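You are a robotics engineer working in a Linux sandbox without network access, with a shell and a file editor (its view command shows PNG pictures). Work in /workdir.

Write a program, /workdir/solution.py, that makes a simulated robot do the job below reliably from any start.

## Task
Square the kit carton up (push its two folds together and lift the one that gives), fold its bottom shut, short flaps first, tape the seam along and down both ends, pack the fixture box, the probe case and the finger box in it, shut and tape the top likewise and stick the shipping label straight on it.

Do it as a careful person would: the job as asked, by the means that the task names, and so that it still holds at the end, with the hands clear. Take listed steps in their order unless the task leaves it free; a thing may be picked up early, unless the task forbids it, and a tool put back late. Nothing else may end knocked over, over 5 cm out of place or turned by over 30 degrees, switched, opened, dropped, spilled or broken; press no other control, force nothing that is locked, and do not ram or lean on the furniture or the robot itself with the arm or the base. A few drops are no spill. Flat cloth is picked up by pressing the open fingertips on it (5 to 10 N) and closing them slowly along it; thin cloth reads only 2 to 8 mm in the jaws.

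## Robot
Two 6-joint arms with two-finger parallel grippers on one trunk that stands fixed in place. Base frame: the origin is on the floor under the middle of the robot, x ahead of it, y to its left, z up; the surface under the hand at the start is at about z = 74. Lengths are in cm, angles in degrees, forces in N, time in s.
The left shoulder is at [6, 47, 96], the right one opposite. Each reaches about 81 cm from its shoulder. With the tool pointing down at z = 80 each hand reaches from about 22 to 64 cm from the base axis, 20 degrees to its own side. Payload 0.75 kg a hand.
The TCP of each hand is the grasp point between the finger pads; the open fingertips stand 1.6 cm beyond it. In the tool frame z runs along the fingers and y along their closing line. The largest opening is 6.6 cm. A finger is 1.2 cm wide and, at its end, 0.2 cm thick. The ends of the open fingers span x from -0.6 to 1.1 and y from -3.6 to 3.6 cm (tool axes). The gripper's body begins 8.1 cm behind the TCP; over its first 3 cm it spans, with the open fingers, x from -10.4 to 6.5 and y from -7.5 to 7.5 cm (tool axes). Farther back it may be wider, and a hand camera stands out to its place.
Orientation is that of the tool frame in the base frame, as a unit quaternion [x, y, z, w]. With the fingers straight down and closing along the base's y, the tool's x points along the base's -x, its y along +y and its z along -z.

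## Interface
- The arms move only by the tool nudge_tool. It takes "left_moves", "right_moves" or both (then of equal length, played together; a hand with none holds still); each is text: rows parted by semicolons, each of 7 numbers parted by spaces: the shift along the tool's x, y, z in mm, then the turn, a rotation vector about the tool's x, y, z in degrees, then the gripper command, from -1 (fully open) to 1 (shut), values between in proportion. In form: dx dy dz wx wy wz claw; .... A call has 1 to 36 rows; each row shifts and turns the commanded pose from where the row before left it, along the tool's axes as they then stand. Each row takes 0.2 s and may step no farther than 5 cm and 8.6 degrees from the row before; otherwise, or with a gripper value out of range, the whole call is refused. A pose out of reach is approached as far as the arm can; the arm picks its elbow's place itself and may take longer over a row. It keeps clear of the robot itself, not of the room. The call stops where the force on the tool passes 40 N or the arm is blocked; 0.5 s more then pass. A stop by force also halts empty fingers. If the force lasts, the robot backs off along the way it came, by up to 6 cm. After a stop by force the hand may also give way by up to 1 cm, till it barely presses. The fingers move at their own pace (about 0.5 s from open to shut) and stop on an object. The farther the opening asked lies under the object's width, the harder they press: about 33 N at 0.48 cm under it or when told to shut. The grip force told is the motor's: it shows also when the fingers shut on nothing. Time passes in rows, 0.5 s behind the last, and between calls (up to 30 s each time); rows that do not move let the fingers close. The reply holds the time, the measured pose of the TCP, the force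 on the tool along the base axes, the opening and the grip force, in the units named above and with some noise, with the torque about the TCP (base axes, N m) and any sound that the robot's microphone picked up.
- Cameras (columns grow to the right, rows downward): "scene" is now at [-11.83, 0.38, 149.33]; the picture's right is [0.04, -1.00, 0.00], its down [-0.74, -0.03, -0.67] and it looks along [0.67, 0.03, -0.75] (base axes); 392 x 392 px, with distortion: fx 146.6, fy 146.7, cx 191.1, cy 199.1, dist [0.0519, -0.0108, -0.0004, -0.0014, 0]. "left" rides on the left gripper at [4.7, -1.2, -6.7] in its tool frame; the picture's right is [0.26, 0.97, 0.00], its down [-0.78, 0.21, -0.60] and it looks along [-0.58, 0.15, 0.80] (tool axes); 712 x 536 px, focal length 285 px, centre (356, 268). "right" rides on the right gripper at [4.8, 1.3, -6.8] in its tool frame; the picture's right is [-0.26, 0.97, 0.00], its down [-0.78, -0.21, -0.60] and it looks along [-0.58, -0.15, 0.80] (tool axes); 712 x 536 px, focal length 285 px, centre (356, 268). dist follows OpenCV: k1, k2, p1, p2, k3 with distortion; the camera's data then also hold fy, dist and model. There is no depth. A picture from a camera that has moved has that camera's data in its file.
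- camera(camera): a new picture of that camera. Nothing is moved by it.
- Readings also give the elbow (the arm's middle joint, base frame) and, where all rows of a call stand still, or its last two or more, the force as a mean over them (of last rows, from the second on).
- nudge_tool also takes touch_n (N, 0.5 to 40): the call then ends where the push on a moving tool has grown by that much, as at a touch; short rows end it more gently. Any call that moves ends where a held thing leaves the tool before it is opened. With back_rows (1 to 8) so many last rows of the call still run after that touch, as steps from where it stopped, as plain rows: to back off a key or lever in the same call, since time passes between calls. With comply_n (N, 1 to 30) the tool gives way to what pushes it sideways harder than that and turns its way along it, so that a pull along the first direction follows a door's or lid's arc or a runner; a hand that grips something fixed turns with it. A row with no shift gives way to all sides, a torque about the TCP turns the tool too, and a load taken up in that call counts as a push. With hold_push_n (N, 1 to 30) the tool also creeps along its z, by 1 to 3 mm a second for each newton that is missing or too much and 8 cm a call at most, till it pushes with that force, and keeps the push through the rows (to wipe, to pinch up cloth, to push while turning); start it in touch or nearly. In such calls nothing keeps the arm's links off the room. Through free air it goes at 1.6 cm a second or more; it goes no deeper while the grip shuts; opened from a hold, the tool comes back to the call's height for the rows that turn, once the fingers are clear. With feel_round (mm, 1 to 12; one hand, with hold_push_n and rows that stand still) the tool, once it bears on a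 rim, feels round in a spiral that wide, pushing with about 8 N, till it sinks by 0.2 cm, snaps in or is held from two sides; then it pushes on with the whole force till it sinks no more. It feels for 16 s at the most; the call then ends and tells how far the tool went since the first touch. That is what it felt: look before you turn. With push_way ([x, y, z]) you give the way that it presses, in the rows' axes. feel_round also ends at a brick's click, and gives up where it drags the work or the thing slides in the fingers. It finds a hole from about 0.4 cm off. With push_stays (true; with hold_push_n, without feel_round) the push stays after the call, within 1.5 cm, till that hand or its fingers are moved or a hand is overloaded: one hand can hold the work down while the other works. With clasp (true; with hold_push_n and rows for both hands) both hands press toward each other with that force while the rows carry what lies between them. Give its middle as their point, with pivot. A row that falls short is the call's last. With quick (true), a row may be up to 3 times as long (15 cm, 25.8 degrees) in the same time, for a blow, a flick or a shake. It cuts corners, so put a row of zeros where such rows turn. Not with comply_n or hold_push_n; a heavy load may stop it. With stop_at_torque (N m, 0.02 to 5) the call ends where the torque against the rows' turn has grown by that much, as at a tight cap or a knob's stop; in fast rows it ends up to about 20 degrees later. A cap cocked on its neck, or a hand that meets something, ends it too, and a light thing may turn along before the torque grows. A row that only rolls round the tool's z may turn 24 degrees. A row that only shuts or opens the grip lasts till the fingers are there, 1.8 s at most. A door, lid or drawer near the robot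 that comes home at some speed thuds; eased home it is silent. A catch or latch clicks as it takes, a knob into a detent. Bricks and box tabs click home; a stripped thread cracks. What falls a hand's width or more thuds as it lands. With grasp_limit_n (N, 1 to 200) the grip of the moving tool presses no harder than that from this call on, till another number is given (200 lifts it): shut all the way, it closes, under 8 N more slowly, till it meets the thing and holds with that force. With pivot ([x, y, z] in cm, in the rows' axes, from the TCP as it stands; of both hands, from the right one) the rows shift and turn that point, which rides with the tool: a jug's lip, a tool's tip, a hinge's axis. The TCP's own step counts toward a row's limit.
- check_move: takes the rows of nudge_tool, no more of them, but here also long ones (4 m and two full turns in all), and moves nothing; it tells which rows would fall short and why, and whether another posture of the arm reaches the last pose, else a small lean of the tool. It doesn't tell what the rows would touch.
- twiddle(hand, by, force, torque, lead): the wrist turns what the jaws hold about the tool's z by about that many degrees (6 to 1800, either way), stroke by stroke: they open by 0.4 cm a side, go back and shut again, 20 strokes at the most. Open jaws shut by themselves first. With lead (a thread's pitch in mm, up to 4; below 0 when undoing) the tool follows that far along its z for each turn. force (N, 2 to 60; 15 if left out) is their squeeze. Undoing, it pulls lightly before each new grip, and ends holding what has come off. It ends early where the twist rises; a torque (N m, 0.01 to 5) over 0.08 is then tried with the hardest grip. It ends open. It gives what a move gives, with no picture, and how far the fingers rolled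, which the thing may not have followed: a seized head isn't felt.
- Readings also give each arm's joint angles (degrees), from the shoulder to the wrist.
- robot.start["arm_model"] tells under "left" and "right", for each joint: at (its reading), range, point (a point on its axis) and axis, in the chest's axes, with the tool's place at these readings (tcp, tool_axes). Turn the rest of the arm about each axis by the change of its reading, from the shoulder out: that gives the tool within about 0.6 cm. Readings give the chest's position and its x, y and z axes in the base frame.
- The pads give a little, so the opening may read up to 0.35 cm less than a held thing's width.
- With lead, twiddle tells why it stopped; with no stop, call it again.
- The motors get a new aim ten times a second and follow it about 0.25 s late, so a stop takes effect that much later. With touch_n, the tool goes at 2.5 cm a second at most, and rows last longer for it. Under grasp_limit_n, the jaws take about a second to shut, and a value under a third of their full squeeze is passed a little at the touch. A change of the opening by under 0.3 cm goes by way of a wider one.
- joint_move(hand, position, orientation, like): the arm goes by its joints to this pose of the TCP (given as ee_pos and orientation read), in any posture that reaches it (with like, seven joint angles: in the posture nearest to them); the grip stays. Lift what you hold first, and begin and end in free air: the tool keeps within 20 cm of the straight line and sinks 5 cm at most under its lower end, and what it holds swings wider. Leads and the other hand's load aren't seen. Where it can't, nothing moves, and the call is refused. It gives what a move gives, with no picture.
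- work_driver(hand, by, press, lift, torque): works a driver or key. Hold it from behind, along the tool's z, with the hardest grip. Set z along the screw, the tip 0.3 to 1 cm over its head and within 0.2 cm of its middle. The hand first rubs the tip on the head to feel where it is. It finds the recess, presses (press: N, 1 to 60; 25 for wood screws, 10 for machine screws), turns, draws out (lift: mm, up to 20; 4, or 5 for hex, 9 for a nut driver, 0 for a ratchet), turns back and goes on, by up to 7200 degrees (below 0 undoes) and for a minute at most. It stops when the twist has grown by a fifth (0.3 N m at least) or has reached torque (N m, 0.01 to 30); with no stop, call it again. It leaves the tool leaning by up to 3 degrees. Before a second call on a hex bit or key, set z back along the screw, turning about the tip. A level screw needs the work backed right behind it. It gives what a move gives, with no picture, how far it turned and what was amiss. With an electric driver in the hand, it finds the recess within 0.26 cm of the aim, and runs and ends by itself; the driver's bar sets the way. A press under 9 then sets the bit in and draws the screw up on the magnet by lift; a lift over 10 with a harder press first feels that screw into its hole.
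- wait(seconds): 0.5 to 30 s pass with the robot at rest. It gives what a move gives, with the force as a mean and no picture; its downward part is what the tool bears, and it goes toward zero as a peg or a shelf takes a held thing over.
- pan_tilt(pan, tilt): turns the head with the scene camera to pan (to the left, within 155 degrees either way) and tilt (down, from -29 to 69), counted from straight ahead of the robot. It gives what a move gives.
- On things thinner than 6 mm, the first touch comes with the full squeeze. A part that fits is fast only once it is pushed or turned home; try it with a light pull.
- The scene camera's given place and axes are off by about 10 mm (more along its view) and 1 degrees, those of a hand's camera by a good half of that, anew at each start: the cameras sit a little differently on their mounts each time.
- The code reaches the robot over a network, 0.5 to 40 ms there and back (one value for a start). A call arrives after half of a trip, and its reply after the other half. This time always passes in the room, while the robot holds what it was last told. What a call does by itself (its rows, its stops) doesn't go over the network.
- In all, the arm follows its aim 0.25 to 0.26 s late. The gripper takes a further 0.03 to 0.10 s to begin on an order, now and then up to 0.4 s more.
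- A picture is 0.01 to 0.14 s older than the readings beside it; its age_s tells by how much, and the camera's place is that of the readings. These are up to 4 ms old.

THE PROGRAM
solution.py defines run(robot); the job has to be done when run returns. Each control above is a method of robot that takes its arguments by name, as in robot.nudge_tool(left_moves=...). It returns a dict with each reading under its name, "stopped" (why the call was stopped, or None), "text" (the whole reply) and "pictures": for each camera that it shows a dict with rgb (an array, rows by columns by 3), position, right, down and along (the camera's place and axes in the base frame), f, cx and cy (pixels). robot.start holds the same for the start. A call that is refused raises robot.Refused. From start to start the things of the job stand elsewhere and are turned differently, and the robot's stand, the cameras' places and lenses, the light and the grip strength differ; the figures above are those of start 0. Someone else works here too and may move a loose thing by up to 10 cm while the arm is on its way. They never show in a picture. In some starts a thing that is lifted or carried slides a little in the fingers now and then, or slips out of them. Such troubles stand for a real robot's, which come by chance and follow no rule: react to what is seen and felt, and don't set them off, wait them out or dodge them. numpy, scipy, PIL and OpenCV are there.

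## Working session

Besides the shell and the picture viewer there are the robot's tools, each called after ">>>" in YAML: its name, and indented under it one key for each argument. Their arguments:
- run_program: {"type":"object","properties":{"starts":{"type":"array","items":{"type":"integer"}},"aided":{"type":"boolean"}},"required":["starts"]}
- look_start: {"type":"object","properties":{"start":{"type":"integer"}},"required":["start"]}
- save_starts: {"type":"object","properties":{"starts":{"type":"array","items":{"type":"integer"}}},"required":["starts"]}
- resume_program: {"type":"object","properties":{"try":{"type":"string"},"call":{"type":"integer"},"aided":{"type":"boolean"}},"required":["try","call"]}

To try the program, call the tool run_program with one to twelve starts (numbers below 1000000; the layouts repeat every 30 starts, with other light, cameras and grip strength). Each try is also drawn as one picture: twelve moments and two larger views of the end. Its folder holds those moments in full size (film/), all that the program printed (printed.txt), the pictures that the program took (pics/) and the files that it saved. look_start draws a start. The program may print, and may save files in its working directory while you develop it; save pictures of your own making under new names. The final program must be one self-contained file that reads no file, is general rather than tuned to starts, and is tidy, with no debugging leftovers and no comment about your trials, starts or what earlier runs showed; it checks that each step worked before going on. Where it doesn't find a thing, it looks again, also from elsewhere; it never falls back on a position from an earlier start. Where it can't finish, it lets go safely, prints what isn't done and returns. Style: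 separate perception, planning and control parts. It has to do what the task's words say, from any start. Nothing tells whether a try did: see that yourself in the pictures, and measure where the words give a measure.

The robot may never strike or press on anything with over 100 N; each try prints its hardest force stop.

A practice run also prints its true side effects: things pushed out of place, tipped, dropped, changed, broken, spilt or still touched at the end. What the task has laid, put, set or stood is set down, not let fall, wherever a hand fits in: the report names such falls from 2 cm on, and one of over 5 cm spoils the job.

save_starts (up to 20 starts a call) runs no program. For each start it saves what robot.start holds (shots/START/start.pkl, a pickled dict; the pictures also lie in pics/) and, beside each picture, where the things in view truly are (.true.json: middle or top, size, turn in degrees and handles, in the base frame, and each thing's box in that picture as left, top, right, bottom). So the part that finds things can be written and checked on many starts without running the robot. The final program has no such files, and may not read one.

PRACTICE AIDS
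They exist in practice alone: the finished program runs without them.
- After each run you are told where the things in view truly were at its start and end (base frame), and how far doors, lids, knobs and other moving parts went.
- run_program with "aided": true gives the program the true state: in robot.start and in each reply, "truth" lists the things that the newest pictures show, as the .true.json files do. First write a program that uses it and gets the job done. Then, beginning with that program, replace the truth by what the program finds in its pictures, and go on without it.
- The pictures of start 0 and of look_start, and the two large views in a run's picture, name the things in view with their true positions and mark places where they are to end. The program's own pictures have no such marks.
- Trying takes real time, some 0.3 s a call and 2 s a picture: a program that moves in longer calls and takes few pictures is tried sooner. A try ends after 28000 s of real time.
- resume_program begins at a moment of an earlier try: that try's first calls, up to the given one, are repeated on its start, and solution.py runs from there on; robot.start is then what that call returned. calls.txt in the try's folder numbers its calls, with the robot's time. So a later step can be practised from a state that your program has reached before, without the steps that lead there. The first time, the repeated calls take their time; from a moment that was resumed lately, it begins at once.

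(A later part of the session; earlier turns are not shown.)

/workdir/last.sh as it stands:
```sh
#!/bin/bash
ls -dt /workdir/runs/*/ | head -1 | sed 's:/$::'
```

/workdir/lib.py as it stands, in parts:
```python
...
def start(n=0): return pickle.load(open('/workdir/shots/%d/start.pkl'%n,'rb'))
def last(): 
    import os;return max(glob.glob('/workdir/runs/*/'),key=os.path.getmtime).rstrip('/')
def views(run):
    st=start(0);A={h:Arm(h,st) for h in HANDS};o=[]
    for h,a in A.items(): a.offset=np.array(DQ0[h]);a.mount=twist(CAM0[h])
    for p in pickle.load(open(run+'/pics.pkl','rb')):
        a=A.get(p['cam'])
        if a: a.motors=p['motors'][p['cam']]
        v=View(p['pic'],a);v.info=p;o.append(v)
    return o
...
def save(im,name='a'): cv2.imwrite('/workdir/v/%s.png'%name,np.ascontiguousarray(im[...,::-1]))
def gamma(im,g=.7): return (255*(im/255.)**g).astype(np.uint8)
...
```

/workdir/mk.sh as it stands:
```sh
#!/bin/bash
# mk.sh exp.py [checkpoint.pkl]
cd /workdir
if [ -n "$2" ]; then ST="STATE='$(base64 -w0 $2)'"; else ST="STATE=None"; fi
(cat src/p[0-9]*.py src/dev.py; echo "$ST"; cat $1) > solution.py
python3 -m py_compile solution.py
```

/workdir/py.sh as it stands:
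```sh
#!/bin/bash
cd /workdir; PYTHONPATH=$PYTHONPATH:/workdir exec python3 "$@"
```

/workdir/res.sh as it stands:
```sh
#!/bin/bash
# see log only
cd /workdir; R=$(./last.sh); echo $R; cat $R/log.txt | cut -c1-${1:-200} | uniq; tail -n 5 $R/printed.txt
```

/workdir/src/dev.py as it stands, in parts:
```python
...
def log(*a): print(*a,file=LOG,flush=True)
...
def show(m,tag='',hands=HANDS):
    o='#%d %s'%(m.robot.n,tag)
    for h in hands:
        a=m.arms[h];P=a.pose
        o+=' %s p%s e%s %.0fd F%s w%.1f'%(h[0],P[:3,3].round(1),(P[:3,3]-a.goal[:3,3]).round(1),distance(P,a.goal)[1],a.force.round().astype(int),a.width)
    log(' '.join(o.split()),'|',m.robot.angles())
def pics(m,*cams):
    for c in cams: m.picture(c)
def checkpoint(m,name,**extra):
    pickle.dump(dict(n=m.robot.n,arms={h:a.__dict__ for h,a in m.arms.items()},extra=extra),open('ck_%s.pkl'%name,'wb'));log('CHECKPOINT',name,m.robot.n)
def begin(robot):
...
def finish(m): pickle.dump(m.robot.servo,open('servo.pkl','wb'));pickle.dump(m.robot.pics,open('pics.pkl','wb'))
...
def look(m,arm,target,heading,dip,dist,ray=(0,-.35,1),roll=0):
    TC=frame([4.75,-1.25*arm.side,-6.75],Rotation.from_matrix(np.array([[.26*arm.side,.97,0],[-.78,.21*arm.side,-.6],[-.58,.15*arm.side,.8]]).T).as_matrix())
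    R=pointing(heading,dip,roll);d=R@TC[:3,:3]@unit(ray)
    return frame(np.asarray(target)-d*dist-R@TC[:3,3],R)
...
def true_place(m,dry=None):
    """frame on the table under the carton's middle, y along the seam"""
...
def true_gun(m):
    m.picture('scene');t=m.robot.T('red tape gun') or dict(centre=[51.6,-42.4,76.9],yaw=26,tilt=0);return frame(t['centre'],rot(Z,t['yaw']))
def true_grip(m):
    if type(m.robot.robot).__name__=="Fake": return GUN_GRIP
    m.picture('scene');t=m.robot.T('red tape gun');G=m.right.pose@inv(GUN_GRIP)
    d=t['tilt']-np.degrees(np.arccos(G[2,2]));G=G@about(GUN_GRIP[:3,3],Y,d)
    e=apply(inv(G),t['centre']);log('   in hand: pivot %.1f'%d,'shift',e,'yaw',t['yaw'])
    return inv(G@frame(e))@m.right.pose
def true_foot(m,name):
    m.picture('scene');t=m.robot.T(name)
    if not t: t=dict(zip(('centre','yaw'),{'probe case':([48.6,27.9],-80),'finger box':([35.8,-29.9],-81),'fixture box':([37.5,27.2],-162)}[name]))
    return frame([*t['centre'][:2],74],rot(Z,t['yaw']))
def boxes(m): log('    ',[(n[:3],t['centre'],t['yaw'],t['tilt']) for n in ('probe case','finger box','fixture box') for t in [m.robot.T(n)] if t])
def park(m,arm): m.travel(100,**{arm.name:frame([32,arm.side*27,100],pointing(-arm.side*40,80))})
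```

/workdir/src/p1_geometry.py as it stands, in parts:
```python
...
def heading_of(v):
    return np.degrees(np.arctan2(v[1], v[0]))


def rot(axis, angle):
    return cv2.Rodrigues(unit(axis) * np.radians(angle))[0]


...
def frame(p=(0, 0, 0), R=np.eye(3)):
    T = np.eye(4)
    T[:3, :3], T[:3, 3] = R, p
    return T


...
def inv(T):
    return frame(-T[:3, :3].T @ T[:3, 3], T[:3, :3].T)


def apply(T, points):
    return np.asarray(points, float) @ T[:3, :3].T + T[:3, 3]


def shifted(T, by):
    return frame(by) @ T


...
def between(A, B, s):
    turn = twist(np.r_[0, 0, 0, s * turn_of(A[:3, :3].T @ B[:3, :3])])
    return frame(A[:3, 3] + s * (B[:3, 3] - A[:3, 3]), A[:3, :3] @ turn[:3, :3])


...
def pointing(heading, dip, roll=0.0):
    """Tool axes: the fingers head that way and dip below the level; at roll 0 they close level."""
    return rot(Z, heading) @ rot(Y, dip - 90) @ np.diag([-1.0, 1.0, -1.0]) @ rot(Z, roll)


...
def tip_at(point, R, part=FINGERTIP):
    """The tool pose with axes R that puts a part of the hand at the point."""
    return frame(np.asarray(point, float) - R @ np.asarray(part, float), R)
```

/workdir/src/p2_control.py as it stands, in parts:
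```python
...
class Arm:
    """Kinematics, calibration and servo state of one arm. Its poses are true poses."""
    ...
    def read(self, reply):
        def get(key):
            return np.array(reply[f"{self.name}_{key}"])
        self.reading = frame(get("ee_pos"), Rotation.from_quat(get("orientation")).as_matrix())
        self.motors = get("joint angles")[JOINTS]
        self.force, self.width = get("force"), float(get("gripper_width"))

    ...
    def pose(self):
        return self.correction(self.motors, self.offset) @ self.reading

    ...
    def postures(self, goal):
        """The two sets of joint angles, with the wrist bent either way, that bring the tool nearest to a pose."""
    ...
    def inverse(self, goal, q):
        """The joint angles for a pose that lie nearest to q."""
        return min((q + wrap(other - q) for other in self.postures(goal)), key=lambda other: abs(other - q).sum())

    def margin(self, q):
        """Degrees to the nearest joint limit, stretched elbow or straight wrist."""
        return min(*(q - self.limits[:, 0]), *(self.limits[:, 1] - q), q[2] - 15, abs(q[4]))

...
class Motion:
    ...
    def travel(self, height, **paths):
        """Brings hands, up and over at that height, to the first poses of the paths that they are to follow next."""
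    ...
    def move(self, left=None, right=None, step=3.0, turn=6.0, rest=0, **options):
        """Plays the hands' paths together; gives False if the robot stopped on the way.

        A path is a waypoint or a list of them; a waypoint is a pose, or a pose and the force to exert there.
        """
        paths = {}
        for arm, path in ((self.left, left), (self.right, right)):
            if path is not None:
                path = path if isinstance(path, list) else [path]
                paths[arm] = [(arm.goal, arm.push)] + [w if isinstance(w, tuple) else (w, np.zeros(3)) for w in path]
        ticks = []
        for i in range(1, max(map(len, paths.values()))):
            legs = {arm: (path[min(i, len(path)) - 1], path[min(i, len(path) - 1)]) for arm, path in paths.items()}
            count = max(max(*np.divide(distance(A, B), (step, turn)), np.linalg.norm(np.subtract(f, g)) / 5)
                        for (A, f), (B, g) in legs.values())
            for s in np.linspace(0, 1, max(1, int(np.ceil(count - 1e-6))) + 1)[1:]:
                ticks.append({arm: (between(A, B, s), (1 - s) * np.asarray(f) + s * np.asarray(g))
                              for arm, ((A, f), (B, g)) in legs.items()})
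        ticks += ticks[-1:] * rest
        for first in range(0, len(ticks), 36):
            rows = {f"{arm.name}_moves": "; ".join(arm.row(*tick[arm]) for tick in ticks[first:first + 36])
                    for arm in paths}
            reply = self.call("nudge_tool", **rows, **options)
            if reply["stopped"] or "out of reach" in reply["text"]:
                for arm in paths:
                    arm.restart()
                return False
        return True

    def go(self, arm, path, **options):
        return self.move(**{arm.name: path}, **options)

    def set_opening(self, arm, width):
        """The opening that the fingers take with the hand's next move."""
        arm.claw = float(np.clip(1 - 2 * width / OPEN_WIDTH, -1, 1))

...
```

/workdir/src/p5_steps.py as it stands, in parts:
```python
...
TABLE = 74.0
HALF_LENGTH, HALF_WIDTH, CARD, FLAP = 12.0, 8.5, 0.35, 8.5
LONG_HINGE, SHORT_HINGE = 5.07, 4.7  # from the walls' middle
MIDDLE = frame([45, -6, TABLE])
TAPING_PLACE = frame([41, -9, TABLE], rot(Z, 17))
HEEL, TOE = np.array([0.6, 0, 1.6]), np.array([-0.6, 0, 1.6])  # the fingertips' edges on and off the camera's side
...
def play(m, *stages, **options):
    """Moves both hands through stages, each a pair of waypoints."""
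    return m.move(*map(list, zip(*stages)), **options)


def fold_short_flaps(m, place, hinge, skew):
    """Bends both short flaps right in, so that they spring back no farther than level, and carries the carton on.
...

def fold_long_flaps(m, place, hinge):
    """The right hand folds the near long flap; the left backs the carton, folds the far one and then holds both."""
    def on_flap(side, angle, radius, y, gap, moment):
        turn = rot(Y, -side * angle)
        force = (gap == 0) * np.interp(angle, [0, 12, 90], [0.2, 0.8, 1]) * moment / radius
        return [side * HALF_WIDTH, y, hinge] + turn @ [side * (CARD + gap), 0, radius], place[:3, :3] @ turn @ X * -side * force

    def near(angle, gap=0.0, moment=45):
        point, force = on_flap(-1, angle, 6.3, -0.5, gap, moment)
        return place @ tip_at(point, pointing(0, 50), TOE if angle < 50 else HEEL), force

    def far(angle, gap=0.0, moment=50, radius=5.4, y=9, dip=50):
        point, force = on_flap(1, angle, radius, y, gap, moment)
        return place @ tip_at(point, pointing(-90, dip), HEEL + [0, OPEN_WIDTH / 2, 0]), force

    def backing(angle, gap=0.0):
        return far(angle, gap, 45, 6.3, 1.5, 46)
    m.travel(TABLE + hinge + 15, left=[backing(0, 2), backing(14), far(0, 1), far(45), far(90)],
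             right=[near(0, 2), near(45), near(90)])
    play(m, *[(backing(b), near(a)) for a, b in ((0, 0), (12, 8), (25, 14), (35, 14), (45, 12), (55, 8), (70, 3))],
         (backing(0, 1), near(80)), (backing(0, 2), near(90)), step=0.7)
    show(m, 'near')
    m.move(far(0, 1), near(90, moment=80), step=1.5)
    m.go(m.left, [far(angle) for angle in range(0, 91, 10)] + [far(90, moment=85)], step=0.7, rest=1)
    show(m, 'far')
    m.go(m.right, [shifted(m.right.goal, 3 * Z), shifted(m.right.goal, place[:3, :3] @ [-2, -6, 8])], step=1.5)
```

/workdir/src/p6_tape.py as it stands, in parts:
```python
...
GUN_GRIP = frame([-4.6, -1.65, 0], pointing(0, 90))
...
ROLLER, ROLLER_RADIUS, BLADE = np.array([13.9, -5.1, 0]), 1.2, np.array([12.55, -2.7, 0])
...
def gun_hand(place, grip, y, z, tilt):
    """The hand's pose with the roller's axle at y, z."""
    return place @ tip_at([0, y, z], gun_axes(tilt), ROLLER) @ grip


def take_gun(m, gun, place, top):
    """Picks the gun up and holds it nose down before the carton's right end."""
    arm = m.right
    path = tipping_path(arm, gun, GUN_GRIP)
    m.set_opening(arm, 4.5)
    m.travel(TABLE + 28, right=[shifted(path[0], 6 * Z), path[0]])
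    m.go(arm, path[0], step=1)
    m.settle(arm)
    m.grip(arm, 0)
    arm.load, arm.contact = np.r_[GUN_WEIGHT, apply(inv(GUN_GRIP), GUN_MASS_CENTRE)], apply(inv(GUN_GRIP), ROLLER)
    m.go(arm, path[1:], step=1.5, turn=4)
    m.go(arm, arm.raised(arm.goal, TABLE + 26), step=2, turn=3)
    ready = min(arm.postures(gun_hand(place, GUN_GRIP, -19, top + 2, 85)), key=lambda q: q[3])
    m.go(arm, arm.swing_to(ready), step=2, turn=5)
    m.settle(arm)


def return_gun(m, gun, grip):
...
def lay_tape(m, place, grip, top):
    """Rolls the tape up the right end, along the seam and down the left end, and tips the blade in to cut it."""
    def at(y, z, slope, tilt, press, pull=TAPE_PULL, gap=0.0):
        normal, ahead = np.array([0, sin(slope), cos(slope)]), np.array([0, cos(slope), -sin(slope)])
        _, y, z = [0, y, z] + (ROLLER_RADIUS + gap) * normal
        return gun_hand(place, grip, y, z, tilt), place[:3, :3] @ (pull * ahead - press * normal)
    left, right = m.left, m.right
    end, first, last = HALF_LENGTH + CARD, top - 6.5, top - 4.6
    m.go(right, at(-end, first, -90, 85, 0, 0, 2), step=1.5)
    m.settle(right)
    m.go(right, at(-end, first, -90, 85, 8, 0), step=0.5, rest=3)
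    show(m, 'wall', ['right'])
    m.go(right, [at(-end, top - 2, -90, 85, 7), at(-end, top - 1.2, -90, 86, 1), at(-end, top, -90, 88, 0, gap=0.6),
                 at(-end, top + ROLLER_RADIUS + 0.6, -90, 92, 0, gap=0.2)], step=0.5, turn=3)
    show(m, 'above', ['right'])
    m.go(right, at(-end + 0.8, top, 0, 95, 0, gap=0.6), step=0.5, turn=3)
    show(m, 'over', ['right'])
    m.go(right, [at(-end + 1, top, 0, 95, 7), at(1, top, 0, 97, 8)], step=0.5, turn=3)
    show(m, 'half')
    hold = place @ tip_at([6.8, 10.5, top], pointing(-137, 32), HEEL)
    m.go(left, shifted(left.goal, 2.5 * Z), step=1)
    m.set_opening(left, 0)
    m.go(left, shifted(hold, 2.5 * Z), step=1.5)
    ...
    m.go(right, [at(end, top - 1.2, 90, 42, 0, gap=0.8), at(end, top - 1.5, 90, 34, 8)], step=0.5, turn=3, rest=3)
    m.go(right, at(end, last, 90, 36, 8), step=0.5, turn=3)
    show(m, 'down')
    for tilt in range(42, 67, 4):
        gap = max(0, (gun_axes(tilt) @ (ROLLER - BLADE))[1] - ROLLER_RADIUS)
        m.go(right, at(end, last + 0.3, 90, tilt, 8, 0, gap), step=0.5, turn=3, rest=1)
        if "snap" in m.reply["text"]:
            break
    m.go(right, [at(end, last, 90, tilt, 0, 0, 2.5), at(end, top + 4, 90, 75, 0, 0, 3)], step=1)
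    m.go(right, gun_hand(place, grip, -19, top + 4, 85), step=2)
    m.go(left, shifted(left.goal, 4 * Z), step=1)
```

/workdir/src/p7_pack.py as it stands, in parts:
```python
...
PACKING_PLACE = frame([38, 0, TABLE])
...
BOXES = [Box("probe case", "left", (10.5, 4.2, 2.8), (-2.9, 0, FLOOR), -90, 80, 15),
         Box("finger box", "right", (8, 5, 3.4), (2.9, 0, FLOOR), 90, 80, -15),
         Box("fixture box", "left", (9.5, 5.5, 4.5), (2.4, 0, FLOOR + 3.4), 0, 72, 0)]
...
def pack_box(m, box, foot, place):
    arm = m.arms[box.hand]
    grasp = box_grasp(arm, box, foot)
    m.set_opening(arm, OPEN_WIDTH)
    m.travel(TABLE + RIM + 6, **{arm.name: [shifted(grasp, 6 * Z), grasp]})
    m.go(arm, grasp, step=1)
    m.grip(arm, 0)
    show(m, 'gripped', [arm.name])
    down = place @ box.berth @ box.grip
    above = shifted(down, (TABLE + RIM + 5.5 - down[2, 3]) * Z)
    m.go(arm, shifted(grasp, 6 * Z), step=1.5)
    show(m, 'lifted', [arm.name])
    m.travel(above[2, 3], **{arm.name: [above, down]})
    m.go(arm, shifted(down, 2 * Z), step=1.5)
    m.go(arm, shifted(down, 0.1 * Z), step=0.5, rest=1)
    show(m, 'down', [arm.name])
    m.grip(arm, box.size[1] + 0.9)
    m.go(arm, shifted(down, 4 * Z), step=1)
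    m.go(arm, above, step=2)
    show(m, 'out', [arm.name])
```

```bash
cd /workdir
python3 - <<'E'
s=open('src/p5_steps.py').read()
s=s.replace("def fold_long_flaps(m, place, hinge):","def fold_long_flaps(m, place, hinge, spread=0):")
s=s.replace('''    m.travel(TABLE + hinge + 15, left=[backing(0, 2), backing(14), far(0, 1), far(45), far(90)],
             right=[near(0, 2), near(45), near(90)])
    play(m, *[(backing(b), near(a)) for a, b in ((0, 0), (12, 8), (25, 14), (35, 14), (45, 12), (55, 8), (70, 3))],
         (backing(0, 1), near(80)), (backing(0, 2), near(90)), step=0.7)
    show(m, 'near')
    m.move(far(0, 1), near(90, moment=80), step=1.5)
    m.go(m.left, [far(angle) for angle in range(0, 91, 10)]''','''    m.travel(TABLE + hinge + 15, left=[backing(-spread, 2), backing(14), far(-spread, 1), far(45), far(90)],
             right=[near(-spread, 2), near(45), near(90)])
    angles = ((-spread, -spread), (12 - spread, 8 - spread), (25, 14), (35, 14), (45, 12), (55, 8), (70, 3))
    play(m, *[(backing(b), near(a)) for a, b in angles],
         (backing(0, 1), near(80)), (backing(-spread / 2, 2), near(90)), step=0.7)
    show(m, 'near')
    m.move(far(-spread / 2, 1), near(90, moment=80), step=1.5)
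    m.go(m.left, [far(angle) for angle in range(0, 91, 10)]''')
open('src/p5_steps.py','w').write(s)
s=open('src/p7_pack.py').read()
s=s.replace("    m.go(arm, shifted(grasp, 6 * Z), step=1.5)\n    show(m, 'lifted', [arm.name])\n    m.travel(above[2, 3], **{arm.name: [above, down]})\n","    m.go(arm, shifted(grasp, 6 * Z), step=1.5)\n    m.travel(above[2, 3], **{arm.name: [above, down]})\n    if arm.width < 1:\n        return False\n")
s=s.replace("    show(m, 'out', [arm.name])\n","    return True\n")
open('src/p7_pack.py','w').write(s)
E
cat > src/e26.py <<'E'
def run(robot):
    m=begin(robot);L,R=m.left,m.right;m.robot.verbose=0
    P=true_place(m,PACKING_PLACE)
    for b in BOXES:
        for k in range(2):
            ok=pack_box(m,b,true_foot(m,b.name),P);park(m,m.arms[b.hand]);P=true_place(m,PACKING_PLACE);boxes(m)
            if ok or type(robot).__name__=='Fake': break
    checkpoint(m,'p')
    fold_short_flaps(m,P,5.2+SHORT_HINGE,2.5);show(m,'short');boxes(m);checkpoint(m,'q')
    fold_long_flaps(m,true_place(m),5.2+LONG_HINGE,15);show(m,'long');checkpoint(m,'r')
    m.robot.verbose='gun'
    P=true_place(m,frame([42,-8,74],rot(Z,20)));H=5.2+LONG_HINGE+CARD;log(P[:2,3],heading_of(P[:3,0]))
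    G=true_gun(m);take_gun(m,G,P,H);grip=true_grip(m);pics(m,'left');checkpoint(m,'t',grip=grip,P=P,G=G)
    lay_tape(m,P,grip,H);show(m,'taped');return_gun(m,G,grip);pics(m,'scene');show(m,'back');m.robot.verbose=0
    checkpoint(m,'x',G=G)
    m.set_opening(L,6.6)
    m.travel(100,right=look(m,R,apply(P,[0,-12,9]),80,60,24),left=look(m,L,apply(P,[0,12,9]),-60,60,24));pics(m,"left","right")
    finish(m)
E
./mk.sh src/e26.py runs/052_start0/ck_s.pkl && python3 dry.py 0 | tail -40
```

```text
   AUDIT #202 arms 3.6 apart
   AUDIT #204 arms 3.5 apart
   AUDIT #215 right margin 6 at [  27.   -0.  134. -169.   44.  -13.] step 2
   AUDIT #217 right margin 6 at [  27.   -0.  134. -169.   44.  -13.] step 3
   AUDIT #218 right margin 11 at [  34.   16.  136. -164.   63.  -13.] step 1
   AUDIT #223 left margin 21 at [  30.   49.   64.   61.   76. -109.] step 17
   AUDIT #225 arms 3.4 apart
   AUDIT #226 arms 3.4 apart
   AUDIT #227 right margin 8 at [  82.   62.   44.  -99.   63. -128.] step 2; arms 3.4 apart
   AUDIT #228 right margin 7 at [  82.   63.   47. -101.   64. -121.] step 1; arms 3.6 apart
   AUDIT #229 right margin 7 at [  82.   63.   47. -101.   64. -121.] step 2
   AUDIT #230 right margin 12 at [  81.   58.   54. -102.   63. -113.] step 2
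   AUDIT #234 arms 4.0 apart
   AUDIT #235 arms 3.8 apart
   AUDIT #236 arms 3.4 apart
   AUDIT #237 right margin 7 at [  27.   -3.  133. -168.   40.  -14.] step 6; arms 3.7 apart
   AUDIT #239 right margin 7 at [  27.   -3.  133. -168.   40.  -14.] step 2
```

>>> resume_program:
  try: "052_start0"
  call: 149
  aided: true

```text
start 0: the program ran to its end; ended at 582 s after 137 calls; force stops 1, the hardest at 40 N; side effects: none; picture: runs/053_start0/film.png
truly, at the start (base frame, cm): kit carton middle [48.0, 3.5, 74.2], turned -90.0 degrees; fixture box middle [37.5, 27.2, 76.2], turned -162.0 degrees; kit carton inside top [43.5, 3.5, 82.8], turned -90.0 degrees; probe case middle [48.6, 27.9, 75.4], turned -80.0 degrees; finger box middle [35.8, -29.9, 75.7], turned -81.0 degrees; shipping label middle [60.7, 31.7, 81.5], turned -107.0 degrees; kit carton back bottom flap middle [38.6, -13.5, 75.2], turned to 0.0 degrees (shut 90.0, open 0.0); kit carton back wall middle [48.0, -13.5, 75.2], turned to 178.0 degrees (shut 90.0, open 0.0); kit carton front bottom flap middle [38.6, 3.5, 74.2], turned to 0.0 degrees (shut 90.0, open 0.0); kit carton left bottom flap middle [39.0, 7.0, 74.9], turned to 0.0 degrees (shut 90.0, open 0.0); kit carton left wall middle [48.0, 7.0, 74.9], turned to 2.0 degrees (shut 90.0, open 0.0); kit carton back top flap middle [57.4, -13.5, 75.2], turned to 0.0 degrees (shut 90.0, open 0.0); label feeder middle [63.2, 30.9, 77.7], turned -107.0 degrees; kit carton left top flap middle [57.0, 7.0, 74.9], turned to 0.0 degrees (shut 90.0, open 0.0); kit carton front top flap middle [57.4, 3.5, 74.2], turned to 0.0 degrees (shut 90.0, open 0.0); red tape gun middle [51.6, -42.4, 76.9], turned 26.0 degrees
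truly, at the end (base frame, cm): kit carton middle [56.9, -11.1, 79.2], turned -69.0 degrees; shipping label middle [60.7, 31.7, 81.5], turned -107.0 degrees; kit carton right top flap middle [51.5, -21.9, 83.8], turned to 91.4 degrees (shut 90.0, open 0.0); kit carton back top flap middle [44.9, -16.4, 84.3], turned to 90.2 degrees (shut 90.0, open 0.0); kit carton right wall middle [53.2, -25.9, 79.2], turned to 87.7 degrees (shut 90.0, open 0.0); kit carton back wall middle [40.8, -17.9, 79.2], turned to 92.3 degrees (shut 90.0, open 0.0); kit carton front top flap middle [52.8, -12.7, 84.3], turned to 90.3 degrees (shut 90.0, open 0.0); kit carton right bottom flap middle [51.5, -21.9, 74.5], turned to 89.7 degrees (shut 90.0, open 0.0); red tape gun middle [53.3, -41.1, 76.9], turned 35.0 degrees; kit carton left wall middle [44.5, -3.1, 79.2], turned to 87.7 degrees (shut 90.0, open 0.0); kit carton left top flap middle [46.2, -7.1, 83.8], turned to 91.7 degrees (shut 90.0, open 0.0); label feeder middle [63.2, 30.9, 77.7], turned -107.0 degrees
truly, parts that move: kit carton back bottom flap turns from 90 (shut) to 0 (open) degrees: 0 at the start, 0 to 90.2 on the way, 90 at the end; kit carton back wall turns from 90 (shut) to 0 (open) degrees: 178 at the start, 92.3 to 178 on the way, 92.3 at the end; kit carton front bottom flap turns from 90 (shut) to 0 (open) degrees: 0 at the start, 0 to 90.2 on the way, 90 at the end; kit carton left bottom flap turns from 90 (shut) to 0 (open) degrees: 0 at the start, 0 to 89.9 on the way, 89.8 at the end; kit carton left wall turns from 90 (shut) to 0 (open) degrees: 2 at the start, 2 to 87.7 on the way, 87.7 at the end; kit carton back top flap turns from 90 (shut) to 0 (open) degrees: 0 at the start, -32.4 to 90.3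 on the way, 90.2 at the end; kit carton left top flap turns from 90 (shut) to 0 (open) degrees: 0 at the start, 0 to 172 on the way, 91.7 at the end; kit carton front top flap turns from 90 (shut) to 0 (open) degrees: 0 at the start, -36.9 to 90.3 on the way, 90.3 at the end
```

```bash
cd /workdir && ./res.sh 330 | grep -v AUDIT| sed 's/[bflr]b=[0-9.]* //g'
```

```text
/workdir/runs/053_start0
#159 gripped l p[48.5 28. 76.5] e[-0.1 -0.1 0.1] 0d F[0 1 5] w4.1 | bt=-13.0 ft=-15.4 lw=87.7 c[45.7, -0.8, 79.2] y-95 t90
#169 down l p[34.7 -0. 78.2] e[-0. -0.1 0.5] 1d F[ 1 -2 2] w4.1 | bt=-13.0 ft=-15.4 lw=87.7 c[45.7, -0.8, 79.2] y-95 t90
     [('fin', [35.8, -29.9, 75.7], -81.0, 0), ('fix', [37.5, 27.2, 76.2], -162.0, 0)]
#183 gripped r p[ 35.8 -29.9 76.4] e[ 0. -0.3 -0.2] 0d F[1 2 5] w4.8 | bt=-13.0 ft=-15.4 lw=87.7 c[45.7, -0.8, 79.2] y-95 t90
#190 down r p[39.3 -0.8 78.7] e[0.1 0.1 0.7] 1d F[-3 -5 11] w4.8 | bt=-13.0 ft=-15.4 lw=87.7 c[45.7, -0.8, 79.2] y-95 t90
     [('fin', [40.1, -1.0, 76.3], 84.0, 3), ('fix', [37.5, 27.2, 76.2], -162.0, 0)]
#206 gripped l p[37.9 27.2 77.6] e[-0.1 -0.2 -0. ] 0d F[ 3 -1 5] w5.4 | bt=-13.0 ft=-15.4 lw=87.7 c[45.7, -0.8, 79.2] y-95 t90
#212 down l p[38.6 -0.6 81.8] e[-0.3 -0. -0.2] 0d F[ 1 -2 1] w5.4 | bt=-13.0 ft=-15.4 lw=87.7 c[45.7, -0.8, 79.2] y-95 t90
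     [('fin', [40.1, -1.1, 76.3], 84.0, 3), ('fix', [39.3, -0.4, 80.2], -4.0, 3)]
CHECKPOINT p 220
#227 bent l p[38. 14.3 79.3] e[-0.1 0.7 -0.5] 1d F[-5 -5 -1] w6.6 r p[ 35.6 -15.1 79.5] e[-0.3 -0.7 -0.3] 2d F[-2 4 2] w6.6 | bt=-12.9 ft=-15.3 lt=172.0 lw=87.7 rt=172.0 c[46.0, -1.1, 79.2] y-96 t90
#229 freed l p[40.1 9.8 85.7] e[-0.2 -0.1 -0.1] 0d F[-2 15 3] w6.6 r p[ 33.9 -10.6 86.1] e[0.2 0.2 0.3] 1d F[ -7 -14 3] w6.6 | bt=-12.9 ft=-15.3 lt=91.8 lw=87.7 rt=93.7 c[46.0, -1.0, 79.2] y-96 t90
#231 short l p[36.1 6.9 89.7] e[-0. 0. -0.4] 0d F[ 6 -5 -2] w6.6 r p[ 46. -24.8 90.2] e[0.1 0. 0.1] 0d F[-1 0 -4] w6.6 | bt=-12.9 ft=-15.3 lt=91.7 lw=87.7 rt=91.5 c[49.8, -6.3, 79.2] y-76 t90
     [('fin', [44.6, -8.4, 76.3], 103.0, 3), ('fix', [43.7, -8.0, 80.2], 15.0, 3)]
CHECKPOINT q 231
#236 near l p[49. -4.5 91.9] e[-0. 0.1 0.1] 0d F[-10 7 0] w6.6 r p[38.6 -9.7 86.2] e[-0.3 0.2 -0. ] 0d F[-4 0 10] w6.6 | bt=90.3 ft=2.5 lt=91.7 lw=87.7 rt=91.4 c[50.8, -5.8, 79.2] y-75 t90
#238 far l p[39.1 1.2 86. ] e[ 0.1 0.8 -0.2] 1d F[ 1 6 25] w6.6 r p[38.4 -9.6 86.1] e[-0.4 0.3 -0.1] 1d F[-4 -2 18] w6.6 | bt=90.3 ft=90.3 lt=91.7 lw=87.7 rt=91.4 c[50.4, -5.3, 79.2] y-73 t90
#239 long l p[39.1 1.2 86. ] e[ 0.1 0.8 -0.2] 1d F[-2 6 27] w6.6 r p[ 38.5 -16.2 94.2] e[ 0.1 -0. -0. ] 0d F[ 2 6 -2] w6.6 | bt=90.3 ft=90.3 lt=91.7 lw=87.7 rt=91.4 c[50.4, -5.3, 79.2] y-73 t90
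CHECKPOINT r 239
[42.2  -8.15] 16.808691626206866
   in hand: pivot 3.1 shift [-0.01 -0.01 -0.23] yaw -44.0
CHECKPOINT t 255
   #258 ! heard: rip
#258 wall r p[ 46.3 -22.3 97. ] e[-0.1 0.7 0.2] 1d F[-2 -9 -2] w2.2 | bt=90.3 ft=90.3 lt=91.7 lw=87.7 rt=91.4 c[50.4, -5.3, 79.2] y-73 t90 t[47.2, -24.3, 92.7] y-73 t90
   #259 ! heard: rip, snap, rip
#259 above r p[ 47.3 -25.2 104.9] e[0.2 0.1 0.2] 0d F[ 0 1 -9] w2.1 | bt=90.3 ft=90.3 lt=91.7 lw=87.7 rt=91.4 c[50.4, -5.3, 79.2] y-73 t90 t[48.0, -26.6, 100.2] y103 t90
#260 over r p[ 46.9 -23.9 104.5] e[ 0.1 0.2 -0.1] 1d F[-4 -5 -2] w2.1 | bt=90.3 ft=90.3 lt=91.7 lw=87.7 rt=91.4 c[50.4, -5.3, 79.2] y-73 t90 t[47.4, -25.0, 99.6] y112 t90
   #261 ! heard: rip, rip, rip, rip
#261 half l p[39.1 1.2 86. ] e[ 0.1 0.7 -0.2] 0d F[-1 4 25] w6.6 r p[ 43.7 -12.8 103.7] e[ 0.3 -0.1 -0. ] 0d F[-1 -5 6] w2.1 | bt=90.3 ft=90.3 lt=91.7 lw=87.7 rt=91.4 c[50.4, -5.3, 79.2] y-73 t90 t[44.0, -13.8, 98.9] y111 t89
   #265 ! heard: rip, rip, rip, rip
#266 beyond r p[ 36.8 8.7 104.6] e[-0.1 0.3 0.2] 1d F[ -2 -10 -4] w2.1 | bt=90.3 ft=90.3 lt=91.7 lw=87.7 rt=91.4 c[50.4, -5.3, 79.2] y-73 t90 t[37.7, 5.8, 100.8] y-73 t90
   #267 ! heard: rip
   #268 ! heard: rip
#268 down l p[46.5 5.1 85.8] e[ 0.3 0.3 -0.1] 1d F[-1 0 21] w0.0 r p[35.5 16.3 94.4] e[ 1.2 -0.9 0.7] 2d F[-2 0 -2] w2.3 | bt=90.2 ft=90.3 lt=91.7 lw=87.7 rt=91.4 c[50.4, -5.3, 79.2] y-73 t90 t[36.7, 11.8, 92.6] y-74 t91
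   #269 ! heard: snap, rip, snap
   #270 ! right hand out of reach, approached as far as the arm can: row 3 (row 3: joint 2 at its end (1 is at the shoulder); short by 0.9 cm and 0.0 degrees)
   #271 ! heard: rip
   #271 ! stopped in row 3 (right hand): the force on the tool passed its limit at 40 N (the readings are from after the stop); the commanded pose is now the measured one
#272 taped l p[46.8 4.5 93.6] e[ 0.6 -0.3 3.7] 5d F[-2 0 -4] w0.0 r p[34.3 15.5 90.7] e[0. 0. 0.1] 0d F[ 0 -4 -3] w2.2 | bt=90.2 ft=90.3 lt=91.7 lw=87.7 rt=91.4 c[53.0, -5.2, 79.2] y-59 t90 t[35.7, 11.1, 89.1] y-73 t89
   #273 ! heard: snap
#279 back l p[47.2 4.6 94.5] e[ 1. -0.2 4.6] 5d F[ 4 -3 -1] w0.0 r p[ 49.2 -45.3 85.7] e[0.3 0.4 0.6] 3d F[-1 1 -4] w4.5 | bt=90.2 ft=90.3 lt=91.7 lw=87.7 rt=91.4 c[56.9, -11.1, 79.2] y-69 t90 t[53.3, -41.1, 76.9] y35 t0
CHECKPOINT x 279
```

```bash
cd /workdir && cat > /tmp/t.py <<'E'
from lib import *
V=views('runs/053_start0');print([(v.info['n'],v.info['cam']) for v in V if v.info['cam']!='scene'])
ims=[np.rot90(gamma(v.rgb),2) for v in V if v.info['cam']!='scene']
save(cv2.resize(np.hstack(ims[-3:]),None,fx=.7,fy=.7,interpolation=cv2.INTER_AREA))
E
./py.sh /tmp/t.py; grep AUDIT runs/053_start0/log.txt | tail -14
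```

```text
[(255, 'left'), (285, 'left'), (286, 'right')]
   AUDIT #236 arms 3.6 apart
   AUDIT #238 arms 3.5 apart
   AUDIT #267 right margin -2 at [  82.   72.   22.  -90.   67. -142.] step 4; arms 1.6 apart
   AUDIT #268 right margin -2 at [  82.   72.   22.  -90.   67. -142.] step 2; arms 1.6 apart
   AUDIT #269 right margin -2 at [  81.   72.   29.  -92.   67. -133.] step 3; arms 2.8 apart
   AUDIT #270 right margin -9 at [  82.   79.   11.  -88.   67. -139.] step 17; arms 1.9 apart
   AUDIT #271 right margin -2 at [  81.   72.   25.  -91.   67. -131.] step 17; arms 2.1 apart
   AUDIT #273 right margin 3 at [  81.   67.   43.  -95.   67. -120.] step 4; arms 0.3 apart
```

View /workdir/v/a.png

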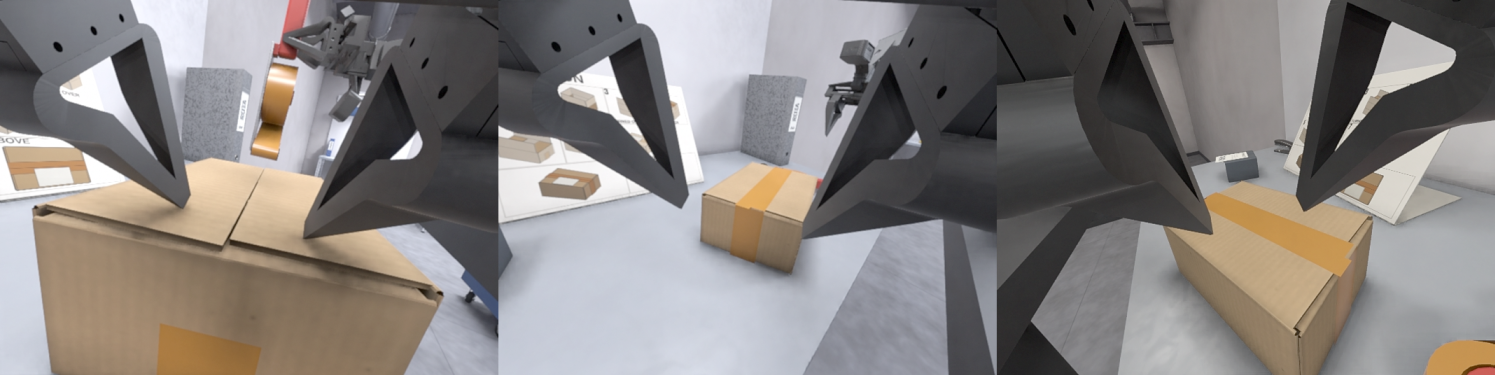

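```bash
cd /workdir && cat > /tmp/t.py <<'E'
from lib import *
st=start(0);L,R=Arm('left',st),Arm('right',st)
end=12.35
def rpath(P,top,grip=GUN_GRIP):
    g=lambda y,z,t:gun_hand(P,grip,y,z,t)
    return [g(-16.5,top-1,85),g(-end-3,top-4.8,85),g(-end-1.2,top-4.8,85),g(-end-1.4,top+1.8,92),g(0,top+1.2,97),g(end,top+1.2,80),g(end+2,top+1.2,70),g(end+2,top-1.2,42),g(end+1.2,top-1.5,34),g(end+1.2,top-4.4,36),g(end+1.3,top-4.2,50),g(end+2.2,top-3.5,50),g(end+2.2,top+3,70)]
def lpath(P,top):
    f=lambda p,h,d,part:P@tip_at(p,pointing(h,d),part)
    a=HEEL+[0,3.3,0]
    return [f([12.5,1.5,top+5.7],-90,46,a),f([8.9,1.5,top+6],-90,46,a),f([11,9,top+5],-90,50,a),f([3.1,9,top],-90,50,a),f([6.8,10.5,top],-137,32,HEEL)]
def marg(a,path,pick):
    q=pick(a.postures(path[0]));o=[]
    for A,B in zip(path,path[1:]):
        for s in (0,.5,1):
            q=a.inverse(between(A,B,s),q);o.append((a.margin(q),q))
    return min(o,key=lambda t:t[0])
if __name__=='__main__':
  for top in (10.6,19):
    print('top',top)
    for yaw in (5,11,17,23,29):
        for x in (39,42,45):
            o='yaw %2d x %d '%(yaw,x)
            for y in (-8,-10,-12,-14):
                P=frame([x,y,74],rot(Z,yaw));r=marg(R,rpath(P,top),lambda Q:min(Q,key=lambda q:q[3]));l=marg(L,lpath(P,top),lambda Q:Q[0])
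                o+='| %3.0f %3.0f '%(r[0],l[0])
            print(o)
E
./py.sh /tmp/t.py
```

```text
top 10.6
yaw  5 x 39 | -11   3 | -11  -5 | -11  -8 |   3  -8 
yaw  5 x 42 | -11  -8 | -11  -8 | -11  -8 |   1  -8 
yaw  5 x 45 | -11  -8 | -11  -8 | -11  -8 |  -5  -8 
yaw 11 x 39 | -11  13 |  -2  11 |   6   7 |  12   2 
yaw 11 x 42 | -11   5 |  -8   1 |   5  -8 |  10  -8 
yaw 11 x 45 | -11  -8 | -11  -8 |   2  -8 |   9  -8 
yaw 17 x 39 |   3  19 |   9  18 |  12  16 |   7  13 
yaw 17 x 42 |   1  15 |   8  12 |   8   9 |   3   5 
yaw 17 x 45 |  -2   7 |   6   4 |   5  -3 |  -0  -8 
yaw 23 x 39 |   8  14 |   3  15 |  -2  17 |  -8  19 
yaw 23 x 42 |   4  17 |  -1  18 |  -6  17 | -10  15 
yaw 23 x 45 |   1  16 |  -4  14 |  -9  11 | -113   8 
yaw 29 x 39 |  -6  11 | -10  13 | -110  15 | -107  18 
yaw 29 x 42 |  -9  14 | -113  15 | -110  17 | -106  20 
yaw 29 x 45 | -117  17 | -113  18 | -109  18 | -106  15 
top 19
yaw  5 x 39 |  -4   7 |  -4  -4 |  -4  -4 |   9  -4 
yaw  5 x 42 |  -4  -4 |  -4  -4 |  -4  -4 |   4  -4 
yaw  5 x 45 |  -4  -4 |  -4  -4 |  -4  -4 |  -4  -4 
yaw 11 x 39 |  -4  20 |  -4  17 |  13  13 |  19  -4 
yaw 11 x 42 |  -4  11 |  -4  -2 |  11  -4 |  18  -4 
yaw 11 x 45 |  -4  -4 |  -4  -4 |   7  -4 |  16  -4 
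yaw 17 x 39 |   8  28 |  17  25 |  20  23 |  13  15 
yaw 17 x 42 |   5  22 |  15  19 |  14   7 |   7  -4 
yaw 17 x 45 |  -4  13 |  13  -4 |   9  -4 |   2  -4 
yaw 23 x 39 |  14  26 |   7  28 |  -1  29 |  -9  25 
yaw 23 x 42 |   8  29 |   1  27 |  -6  23 | -125   9 
yaw 23 x 45 |   3  23 |  -3  18 | -10  -4 | -125  -4 
yaw 29 x 39 |  -6  25 | -125  26 | -122  28 | -119  30 
yaw 29 x 42 | -129  27 | -125  28 | -121  28 | -118  23 
yaw 29 x 45 | -129  29 | -125  26 | -121  19 | -118  -4 
```

```bash
cd /workdir && python3 - <<'E'
s=open('src/p5_steps.py').read()
s=s.replace("TAPING_PLACE = frame([41, -9, TABLE], rot(Z, 17))","TAPING_PLACE = frame([39, -12, TABLE], rot(Z, 17))")
open('src/p5_steps.py','w').write(s)
s=open('src/p6_tape.py').read()
s=s.replace("gun_hand(place, GUN_GRIP, -19, top + 2, 85)","gun_hand(place, GUN_GRIP, -17, top + 2, 85)")
s=s.replace("    m.go(right, [at(end, last, 90, tilt, 0, 0, 2.5), at(end, top + 4, 90, 75, 0, 0, 3)], step=1)\n    m.go(right, gun_hand(place, grip, -19, top + 4, 85), step=2)",
"    show(m, 'cut %d' % tilt, ['right'])\n    m.go(right, [at(end, last + 0.8, 90, tilt, 0, 0, 1.2), at(end, top + 4, 90, 70, 0, 0, 1.5)], step=1)\n    m.go(right, gun_hand(place, grip, -12, top + 4, 85), step=2)")
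s=s.replace("top - 6.5, top - 4.6","top - 6.5, top - 4.3")
s=s.replace("    show(m, 'wall', ['right'])\n","    show(m, 'wall', ['right'])\n    for k in range(1,10):\n        m.go(right, at(-end, first+.4*k, -90, 85, 8));log(m.robot.n,apply(inv(place)@right.pose@inv(grip),ROLLER)-[0,0,top])\n")
open('src/p6_tape.py','w').write(s)
E
cat > src/e27.py <<'E'
def run(robot):
    m=begin(robot);L,R=m.left,m.right;m.robot.verbose=0
    P=true_place(m,PACKING_PLACE)
    fold_short_flaps(m,P,5.2+SHORT_HINGE,2.5);show(m,'short');boxes(m);checkpoint(m,'q')
    fold_long_flaps(m,true_place(m),5.2+LONG_HINGE,15);show(m,'long');checkpoint(m,'r')
    m.robot.verbose='gun'
    P=true_place(m,frame([40.3,-11,74],rot(Z,17)));H=5.2+LONG_HINGE+CARD;log(P[:2,3],heading_of(P[:3,0]))
    G=true_gun(m);take_gun(m,G,P,H);grip=true_grip(m);pics(m,'left');checkpoint(m,'t',grip=grip,P=P,G=G)
    lay_tape(m,P,grip,H);show(m,'taped');return_gun(m,G,grip);pics(m,'scene');show(m,'back');m.robot.verbose=0
    m.set_opening(L,6.6)
    m.travel(100,right=look(m,R,apply(P,[0,-12,9]),80,60,24),left=look(m,L,apply(P,[0,12,9]),-60,60,24));pics(m,"left","right")
    checkpoint(m,'x',G=G)
    for h,d,r in ((-15,50,16),(-50,40,16),(20,30,16),(-15,15,14)):
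        m.travel(100,left=look(m,L,[59,32,81],h,d,r));pics(m,'left')
    finish(m)
E
./mk.sh src/e27.py runs/053_start0/ck_p.pkl && python3 dry.py 0 | tail -40
```

```text
   AUDIT #232 arms 3.6 apart
   AUDIT #234 arms 3.5 apart
   AUDIT #262 left margin 17 at [  33.   53.   57.   60.   77. -106.] step 18
   AUDIT #264 arms 3.4 apart
   AUDIT #265 arms 3.4 apart
   AUDIT #266 arms 3.1 apart
   AUDIT #267 right margin 11 at [  82.   59.   56. -101.   68. -117.] step 1; arms 3.1 apart
   AUDIT #268 right margin 11 at [  82.   59.   56. -101.   68. -117.] step 2
   AUDIT #274 arms 4.0 apart
   AUDIT #275 arms 3.7 apart
   AUDIT #276 arms 3.7 apart
   AUDIT #291 left margin 8 at [ 16.  17. 115.  -5.   8.   6.] step 3
   AUDIT #293 left margin 8 at [ 16.  17. 115.  -5.   8.   6.] step 5
```

>>> resume_program:
  try: "053_start0"
  call: 220
  aided: true

```text
start 0: the program ran to its end; ended at 624 s after 98 calls; force stops 0; side effects: none; picture: runs/054_start0/film.png
truly, at the start (base frame, cm): kit carton middle [48.0, 3.5, 74.2], turned -90.0 degrees; fixture box middle [37.5, 27.2, 76.2], turned -162.0 degrees; kit carton inside top [43.5, 3.5, 82.8], turned -90.0 degrees; probe case middle [48.6, 27.9, 75.4], turned -80.0 degrees; finger box middle [35.8, -29.9, 75.7], turned -81.0 degrees; shipping label middle [60.7, 31.7, 81.5], turned -107.0 degrees; kit carton back bottom flap middle [38.6, -13.5, 75.2], turned to 0.0 degrees (shut 90.0, open 0.0); kit carton back wall middle [48.0, -13.5, 75.2], turned to 178.0 degrees (shut 90.0, open 0.0); kit carton front bottom flap middle [38.6, 3.5, 74.2], turned to 0.0 degrees (shut 90.0, open 0.0); kit carton left bottom flap middle [39.0, 7.0, 74.9], turned to 0.0 degrees (shut 90.0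, open 0.0); kit carton left wall middle [48.0, 7.0, 74.9], turned to 2.0 degrees (shut 90.0, open 0.0); kit carton back top flap middle [57.4, -13.5, 75.2], turned to 0.0 degrees (shut 90.0, open 0.0); label feeder middle [63.2, 30.9, 77.7], turned -107.0 degrees; kit carton left top flap middle [57.0, 7.0, 74.9], turned to 0.0 degrees (shut 90.0, open 0.0); kit carton front top flap middle [57.4, 3.5, 74.2], turned to 0.0 degrees (shut 90.0, open 0.0); red tape gun middle [51.6, -42.4, 76.9], turned 26.0 degrees
truly, at the end (base frame, cm): kit carton middle [49.0, -8.2, 79.2], turned -73.0 degrees; shipping label middle [60.7, 31.7, 81.5], turned -107.0 degrees; label feeder middle [63.2, 30.9, 77.7], turned -107.0 degrees; kit carton right top flap middle [43.0, -18.7, 83.8], turned to 91.8 degrees (shut 90.0, open 0.0); kit carton right wall middle [44.4, -22.7, 79.2], turned to 87.7 degrees (shut 90.0, open 0.0); kit carton back top flap middle [36.7, -12.7, 84.3], turned to 90.2 degrees (shut 90.0, open 0.0); red tape gun middle [53.1, -41.6, 76.9], turned 28.0 degrees; kit carton front top flap middle [44.9, -9.5, 84.3], turned to 90.3 degrees (shut 90.0, open 0.0); kit carton back wall middle [32.6, -13.9, 79.2], turned to 92.3 degrees (shut 90.0, open 0.0); kit carton back bottom flap middle [36.7, -12.7, 74.2], turned to 90.0 degrees (shut 90.0, open 0.0); kit carton left top flap middle [38.6, -3.5, 83.8], turned to 91.6 degrees (shut 90.0, open 0.0); kit carton left wall middle [37.2, 0.6, 79.2], turned to 87.7 degrees (shut 90.0, open 0.0); stapler arm middle [91.5, 43.9, 78.1], turned to -0.0 degrees (shut 0.0, open 9.0); stapler middle [91.5, 44.0, 75.6], turned -80.0 degrees; leaflet middle [86.1, 3.3, 87.3], turned -93.0 degrees
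truly, parts that move: kit carton back bottom flap turns from 90 (shut) to 0 (open) degrees: 0 at the start, 0 to 90.2 on the way, 90 at the end; kit carton back wall turns from 90 (shut) to 0 (open) degrees: 178 at the start, 92.3 to 178 on the way, 92.3 at the end; kit carton front bottom flap turns from 90 (shut) to 0 (open) degrees: 0 at the start, 0 to 90.2 on the way, 90 at the end; kit carton left bottom flap turns from 90 (shut) to 0 (open) degrees: 0 at the start, 0 to 89.9 on the way, 89.8 at the end; kit carton left wall turns from 90 (shut) to 0 (open) degrees: 2 at the start, 2 to 87.7 on the way, 87.7 at the end; kit carton back top flap turns from 90 (shut) to 0 (open) degrees: 0 at the start, -13 to 90.3 on the way, 90.2 at the end; kit carton left top flap turns from 90 (shut) to 0 (open) degrees: 0 at the start, 0 to 172 on the way, 91.6 at the end; kit carton front top flap turns from 90 (shut) to 0 (open) degrees: 0 at the start, -15.4 to 90.3 on the way, 90.3 at the end
```

```bash
cd /workdir && ./res.sh 300 | grep -v AUDIT| sed 's/[bflr][bt]=[0-9.]* //g' | tail -n +9; cat > /tmp/t.py <<'E'
from lib import *
V=views(last());print([(v.info['n'],v.info['cam']) for v in V if v.info['cam']!='scene'])
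ims=[np.rot90(gamma(v.rgb),2) for v in V if v.info['cam']!='scene']
save(cv2.resize(np.vstack([np.hstack(ims[-6:-3]),np.hstack(ims[-3:])]),None,fx=.75,fy=.75,interpolation=cv2.INTER_AREA))
E
./py.sh /tmp/t.py
```

```text
#239 long l p[37.3 -2. 86. ] e[ 0.1 0.6 -0.2] 1d F[-2 9 29] w6.6 r p[ 36.7 -19.4 94.1] e[ 0.1 -0.1 -0.2] 0d F[ 3 6 -1] w6.6 | lw=87.7 c[49.0, -8.2, 79.2] y-73 t90
CHECKPOINT r 239
[ 40.8  -11.05] 16.808691626206866
   in hand: pivot 2.2 shift [-0.03  0.01 -0.16] yaw -47.0
CHECKPOINT t 256
   #258 ! heard: rip
#258 wall r p[ 44.9 -25. 97.2] e[-0.2 0.8 0.3] 1d F[-2 -9 -2] w2.2 | lw=87.7 c[49.0, -8.2, 79.2] y-73 t90 t[45.7, -27.1, 92.9] y-65 t91
259 [  0.25 -12.67  -5.82]
260 [  0.24 -12.64  -5.45]
   #261 ! heard: snap, rip
261 [  0.2  -12.57  -4.99]
262 [  0.21 -12.45  -4.55]
263 [  0.26 -12.4   -4.13]
   #264 ! heard: rip
264 [  0.19 -12.4   -3.71]
265 [  0.15 -12.37  -3.32]
266 [  0.12 -12.36  -2.89]
267 [  0.09 -12.36  -2.53]
#268 above r p[ 45.8 -28.1 105.1] e[-0. 0.1 0.4] 1d F[ 0 2 -9] w2.2 | lw=87.7 c[49.0, -8.2, 79.2] y-73 t90 t[46.5, -29.5, 100.4] y66 t92
#269 over r p[ 45.4 -26.7 104.6] e[-0.1 0.3 0.1] 0d F[-4 -5 -2] w2.2 | lw=87.7 c[49.0, -8.2, 79.2] y-73 t90 t[45.9, -27.9, 99.8] y98 t91
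   #270 ! heard: rip, rip, rip, rip
#270 half l p[37.3 -2.1 86. ] e[ 0.1 0.5 -0.2] 1d F[ 0 5 26] w6.6 r p[ 42. -15.5 103.7] e[ 0. 0.1 -0.1] 0d F[-2 -6 7] w2.2 | lw=87.7 c[49.0, -8.2, 79.2] y-73 t90 t[42.4, -16.5, 98.9] y108 t90
   #274 ! heard: rip, rip, rip, rip, rip
#275 beyond r p[ 35.2 5.8 104.6] e[-0.4 0.2 0.2] 1d F[ 0 -9 -4] w2.2 | lw=87.7 c[49.0, -8.2, 79.2] y-73 t90 t[35.9, 2.8, 100.9] y-71 t90
   #276 ! heard: rip
   #277 ! heard: rip, snap, rip
#277 down l p[44.9 1.9 85.8] e[ 0.1 0.1 -0.2] 1d F[ 0 1 22] w0.0 r p[33.5 13.4 93.9] e[ 0.5 -0.8 -0.1] 2d F[-2 6 -2] w2.3 | lw=87.7 c[49.0, -8.2, 79.2] y-73 t90 t[34.6, 8.9, 92.2] y-74 t90
   #278 ! heard: snap
#278 cut 42 r p[34.2 11.9 94.4] e[ 0.8 -0.9 -1.1] 3d F[ 0 18 -9] w2.3 | lw=87.7 c[49.0, -8.2, 79.2] y-73 t90 t[35.2, 7.6, 92.2] y-74 t90
#281 taped l p[44.9 2.1 89.6] e[ 0.1 0.2 -0.4] 1d F[ 6 -4 -3] w0.0 r p[ 44.7 -24.3 107.2] e[ 0.1 0. -0.1] 1d F[ 4 5 -6] w2.2 | lw=87.7 c[49.0, -8.2, 79.2] y-73 t90 t[45.5, -26.2, 102.5] y-64 t90
#287 back l p[45. 2.1 90.2] e[0.3 0.2 0.2] 0d F[ 4 -2 -2] w0.0 r p[ 49. -45.5 84.9] e[ 0.1 0.2 -0.1] 1d F[-1 1 -4] w4.5 | lw=87.7 c[49.0, -8.2, 79.2] y-73 t90 t[53.1, -41.6, 76.9] y28 t0
CHECKPOINT x 296
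[(256, 'left'), (295, 'left'), (296, 'right'), (302, 'left'), (308, 'left'), (313, 'left'), (318, 'left')]
```

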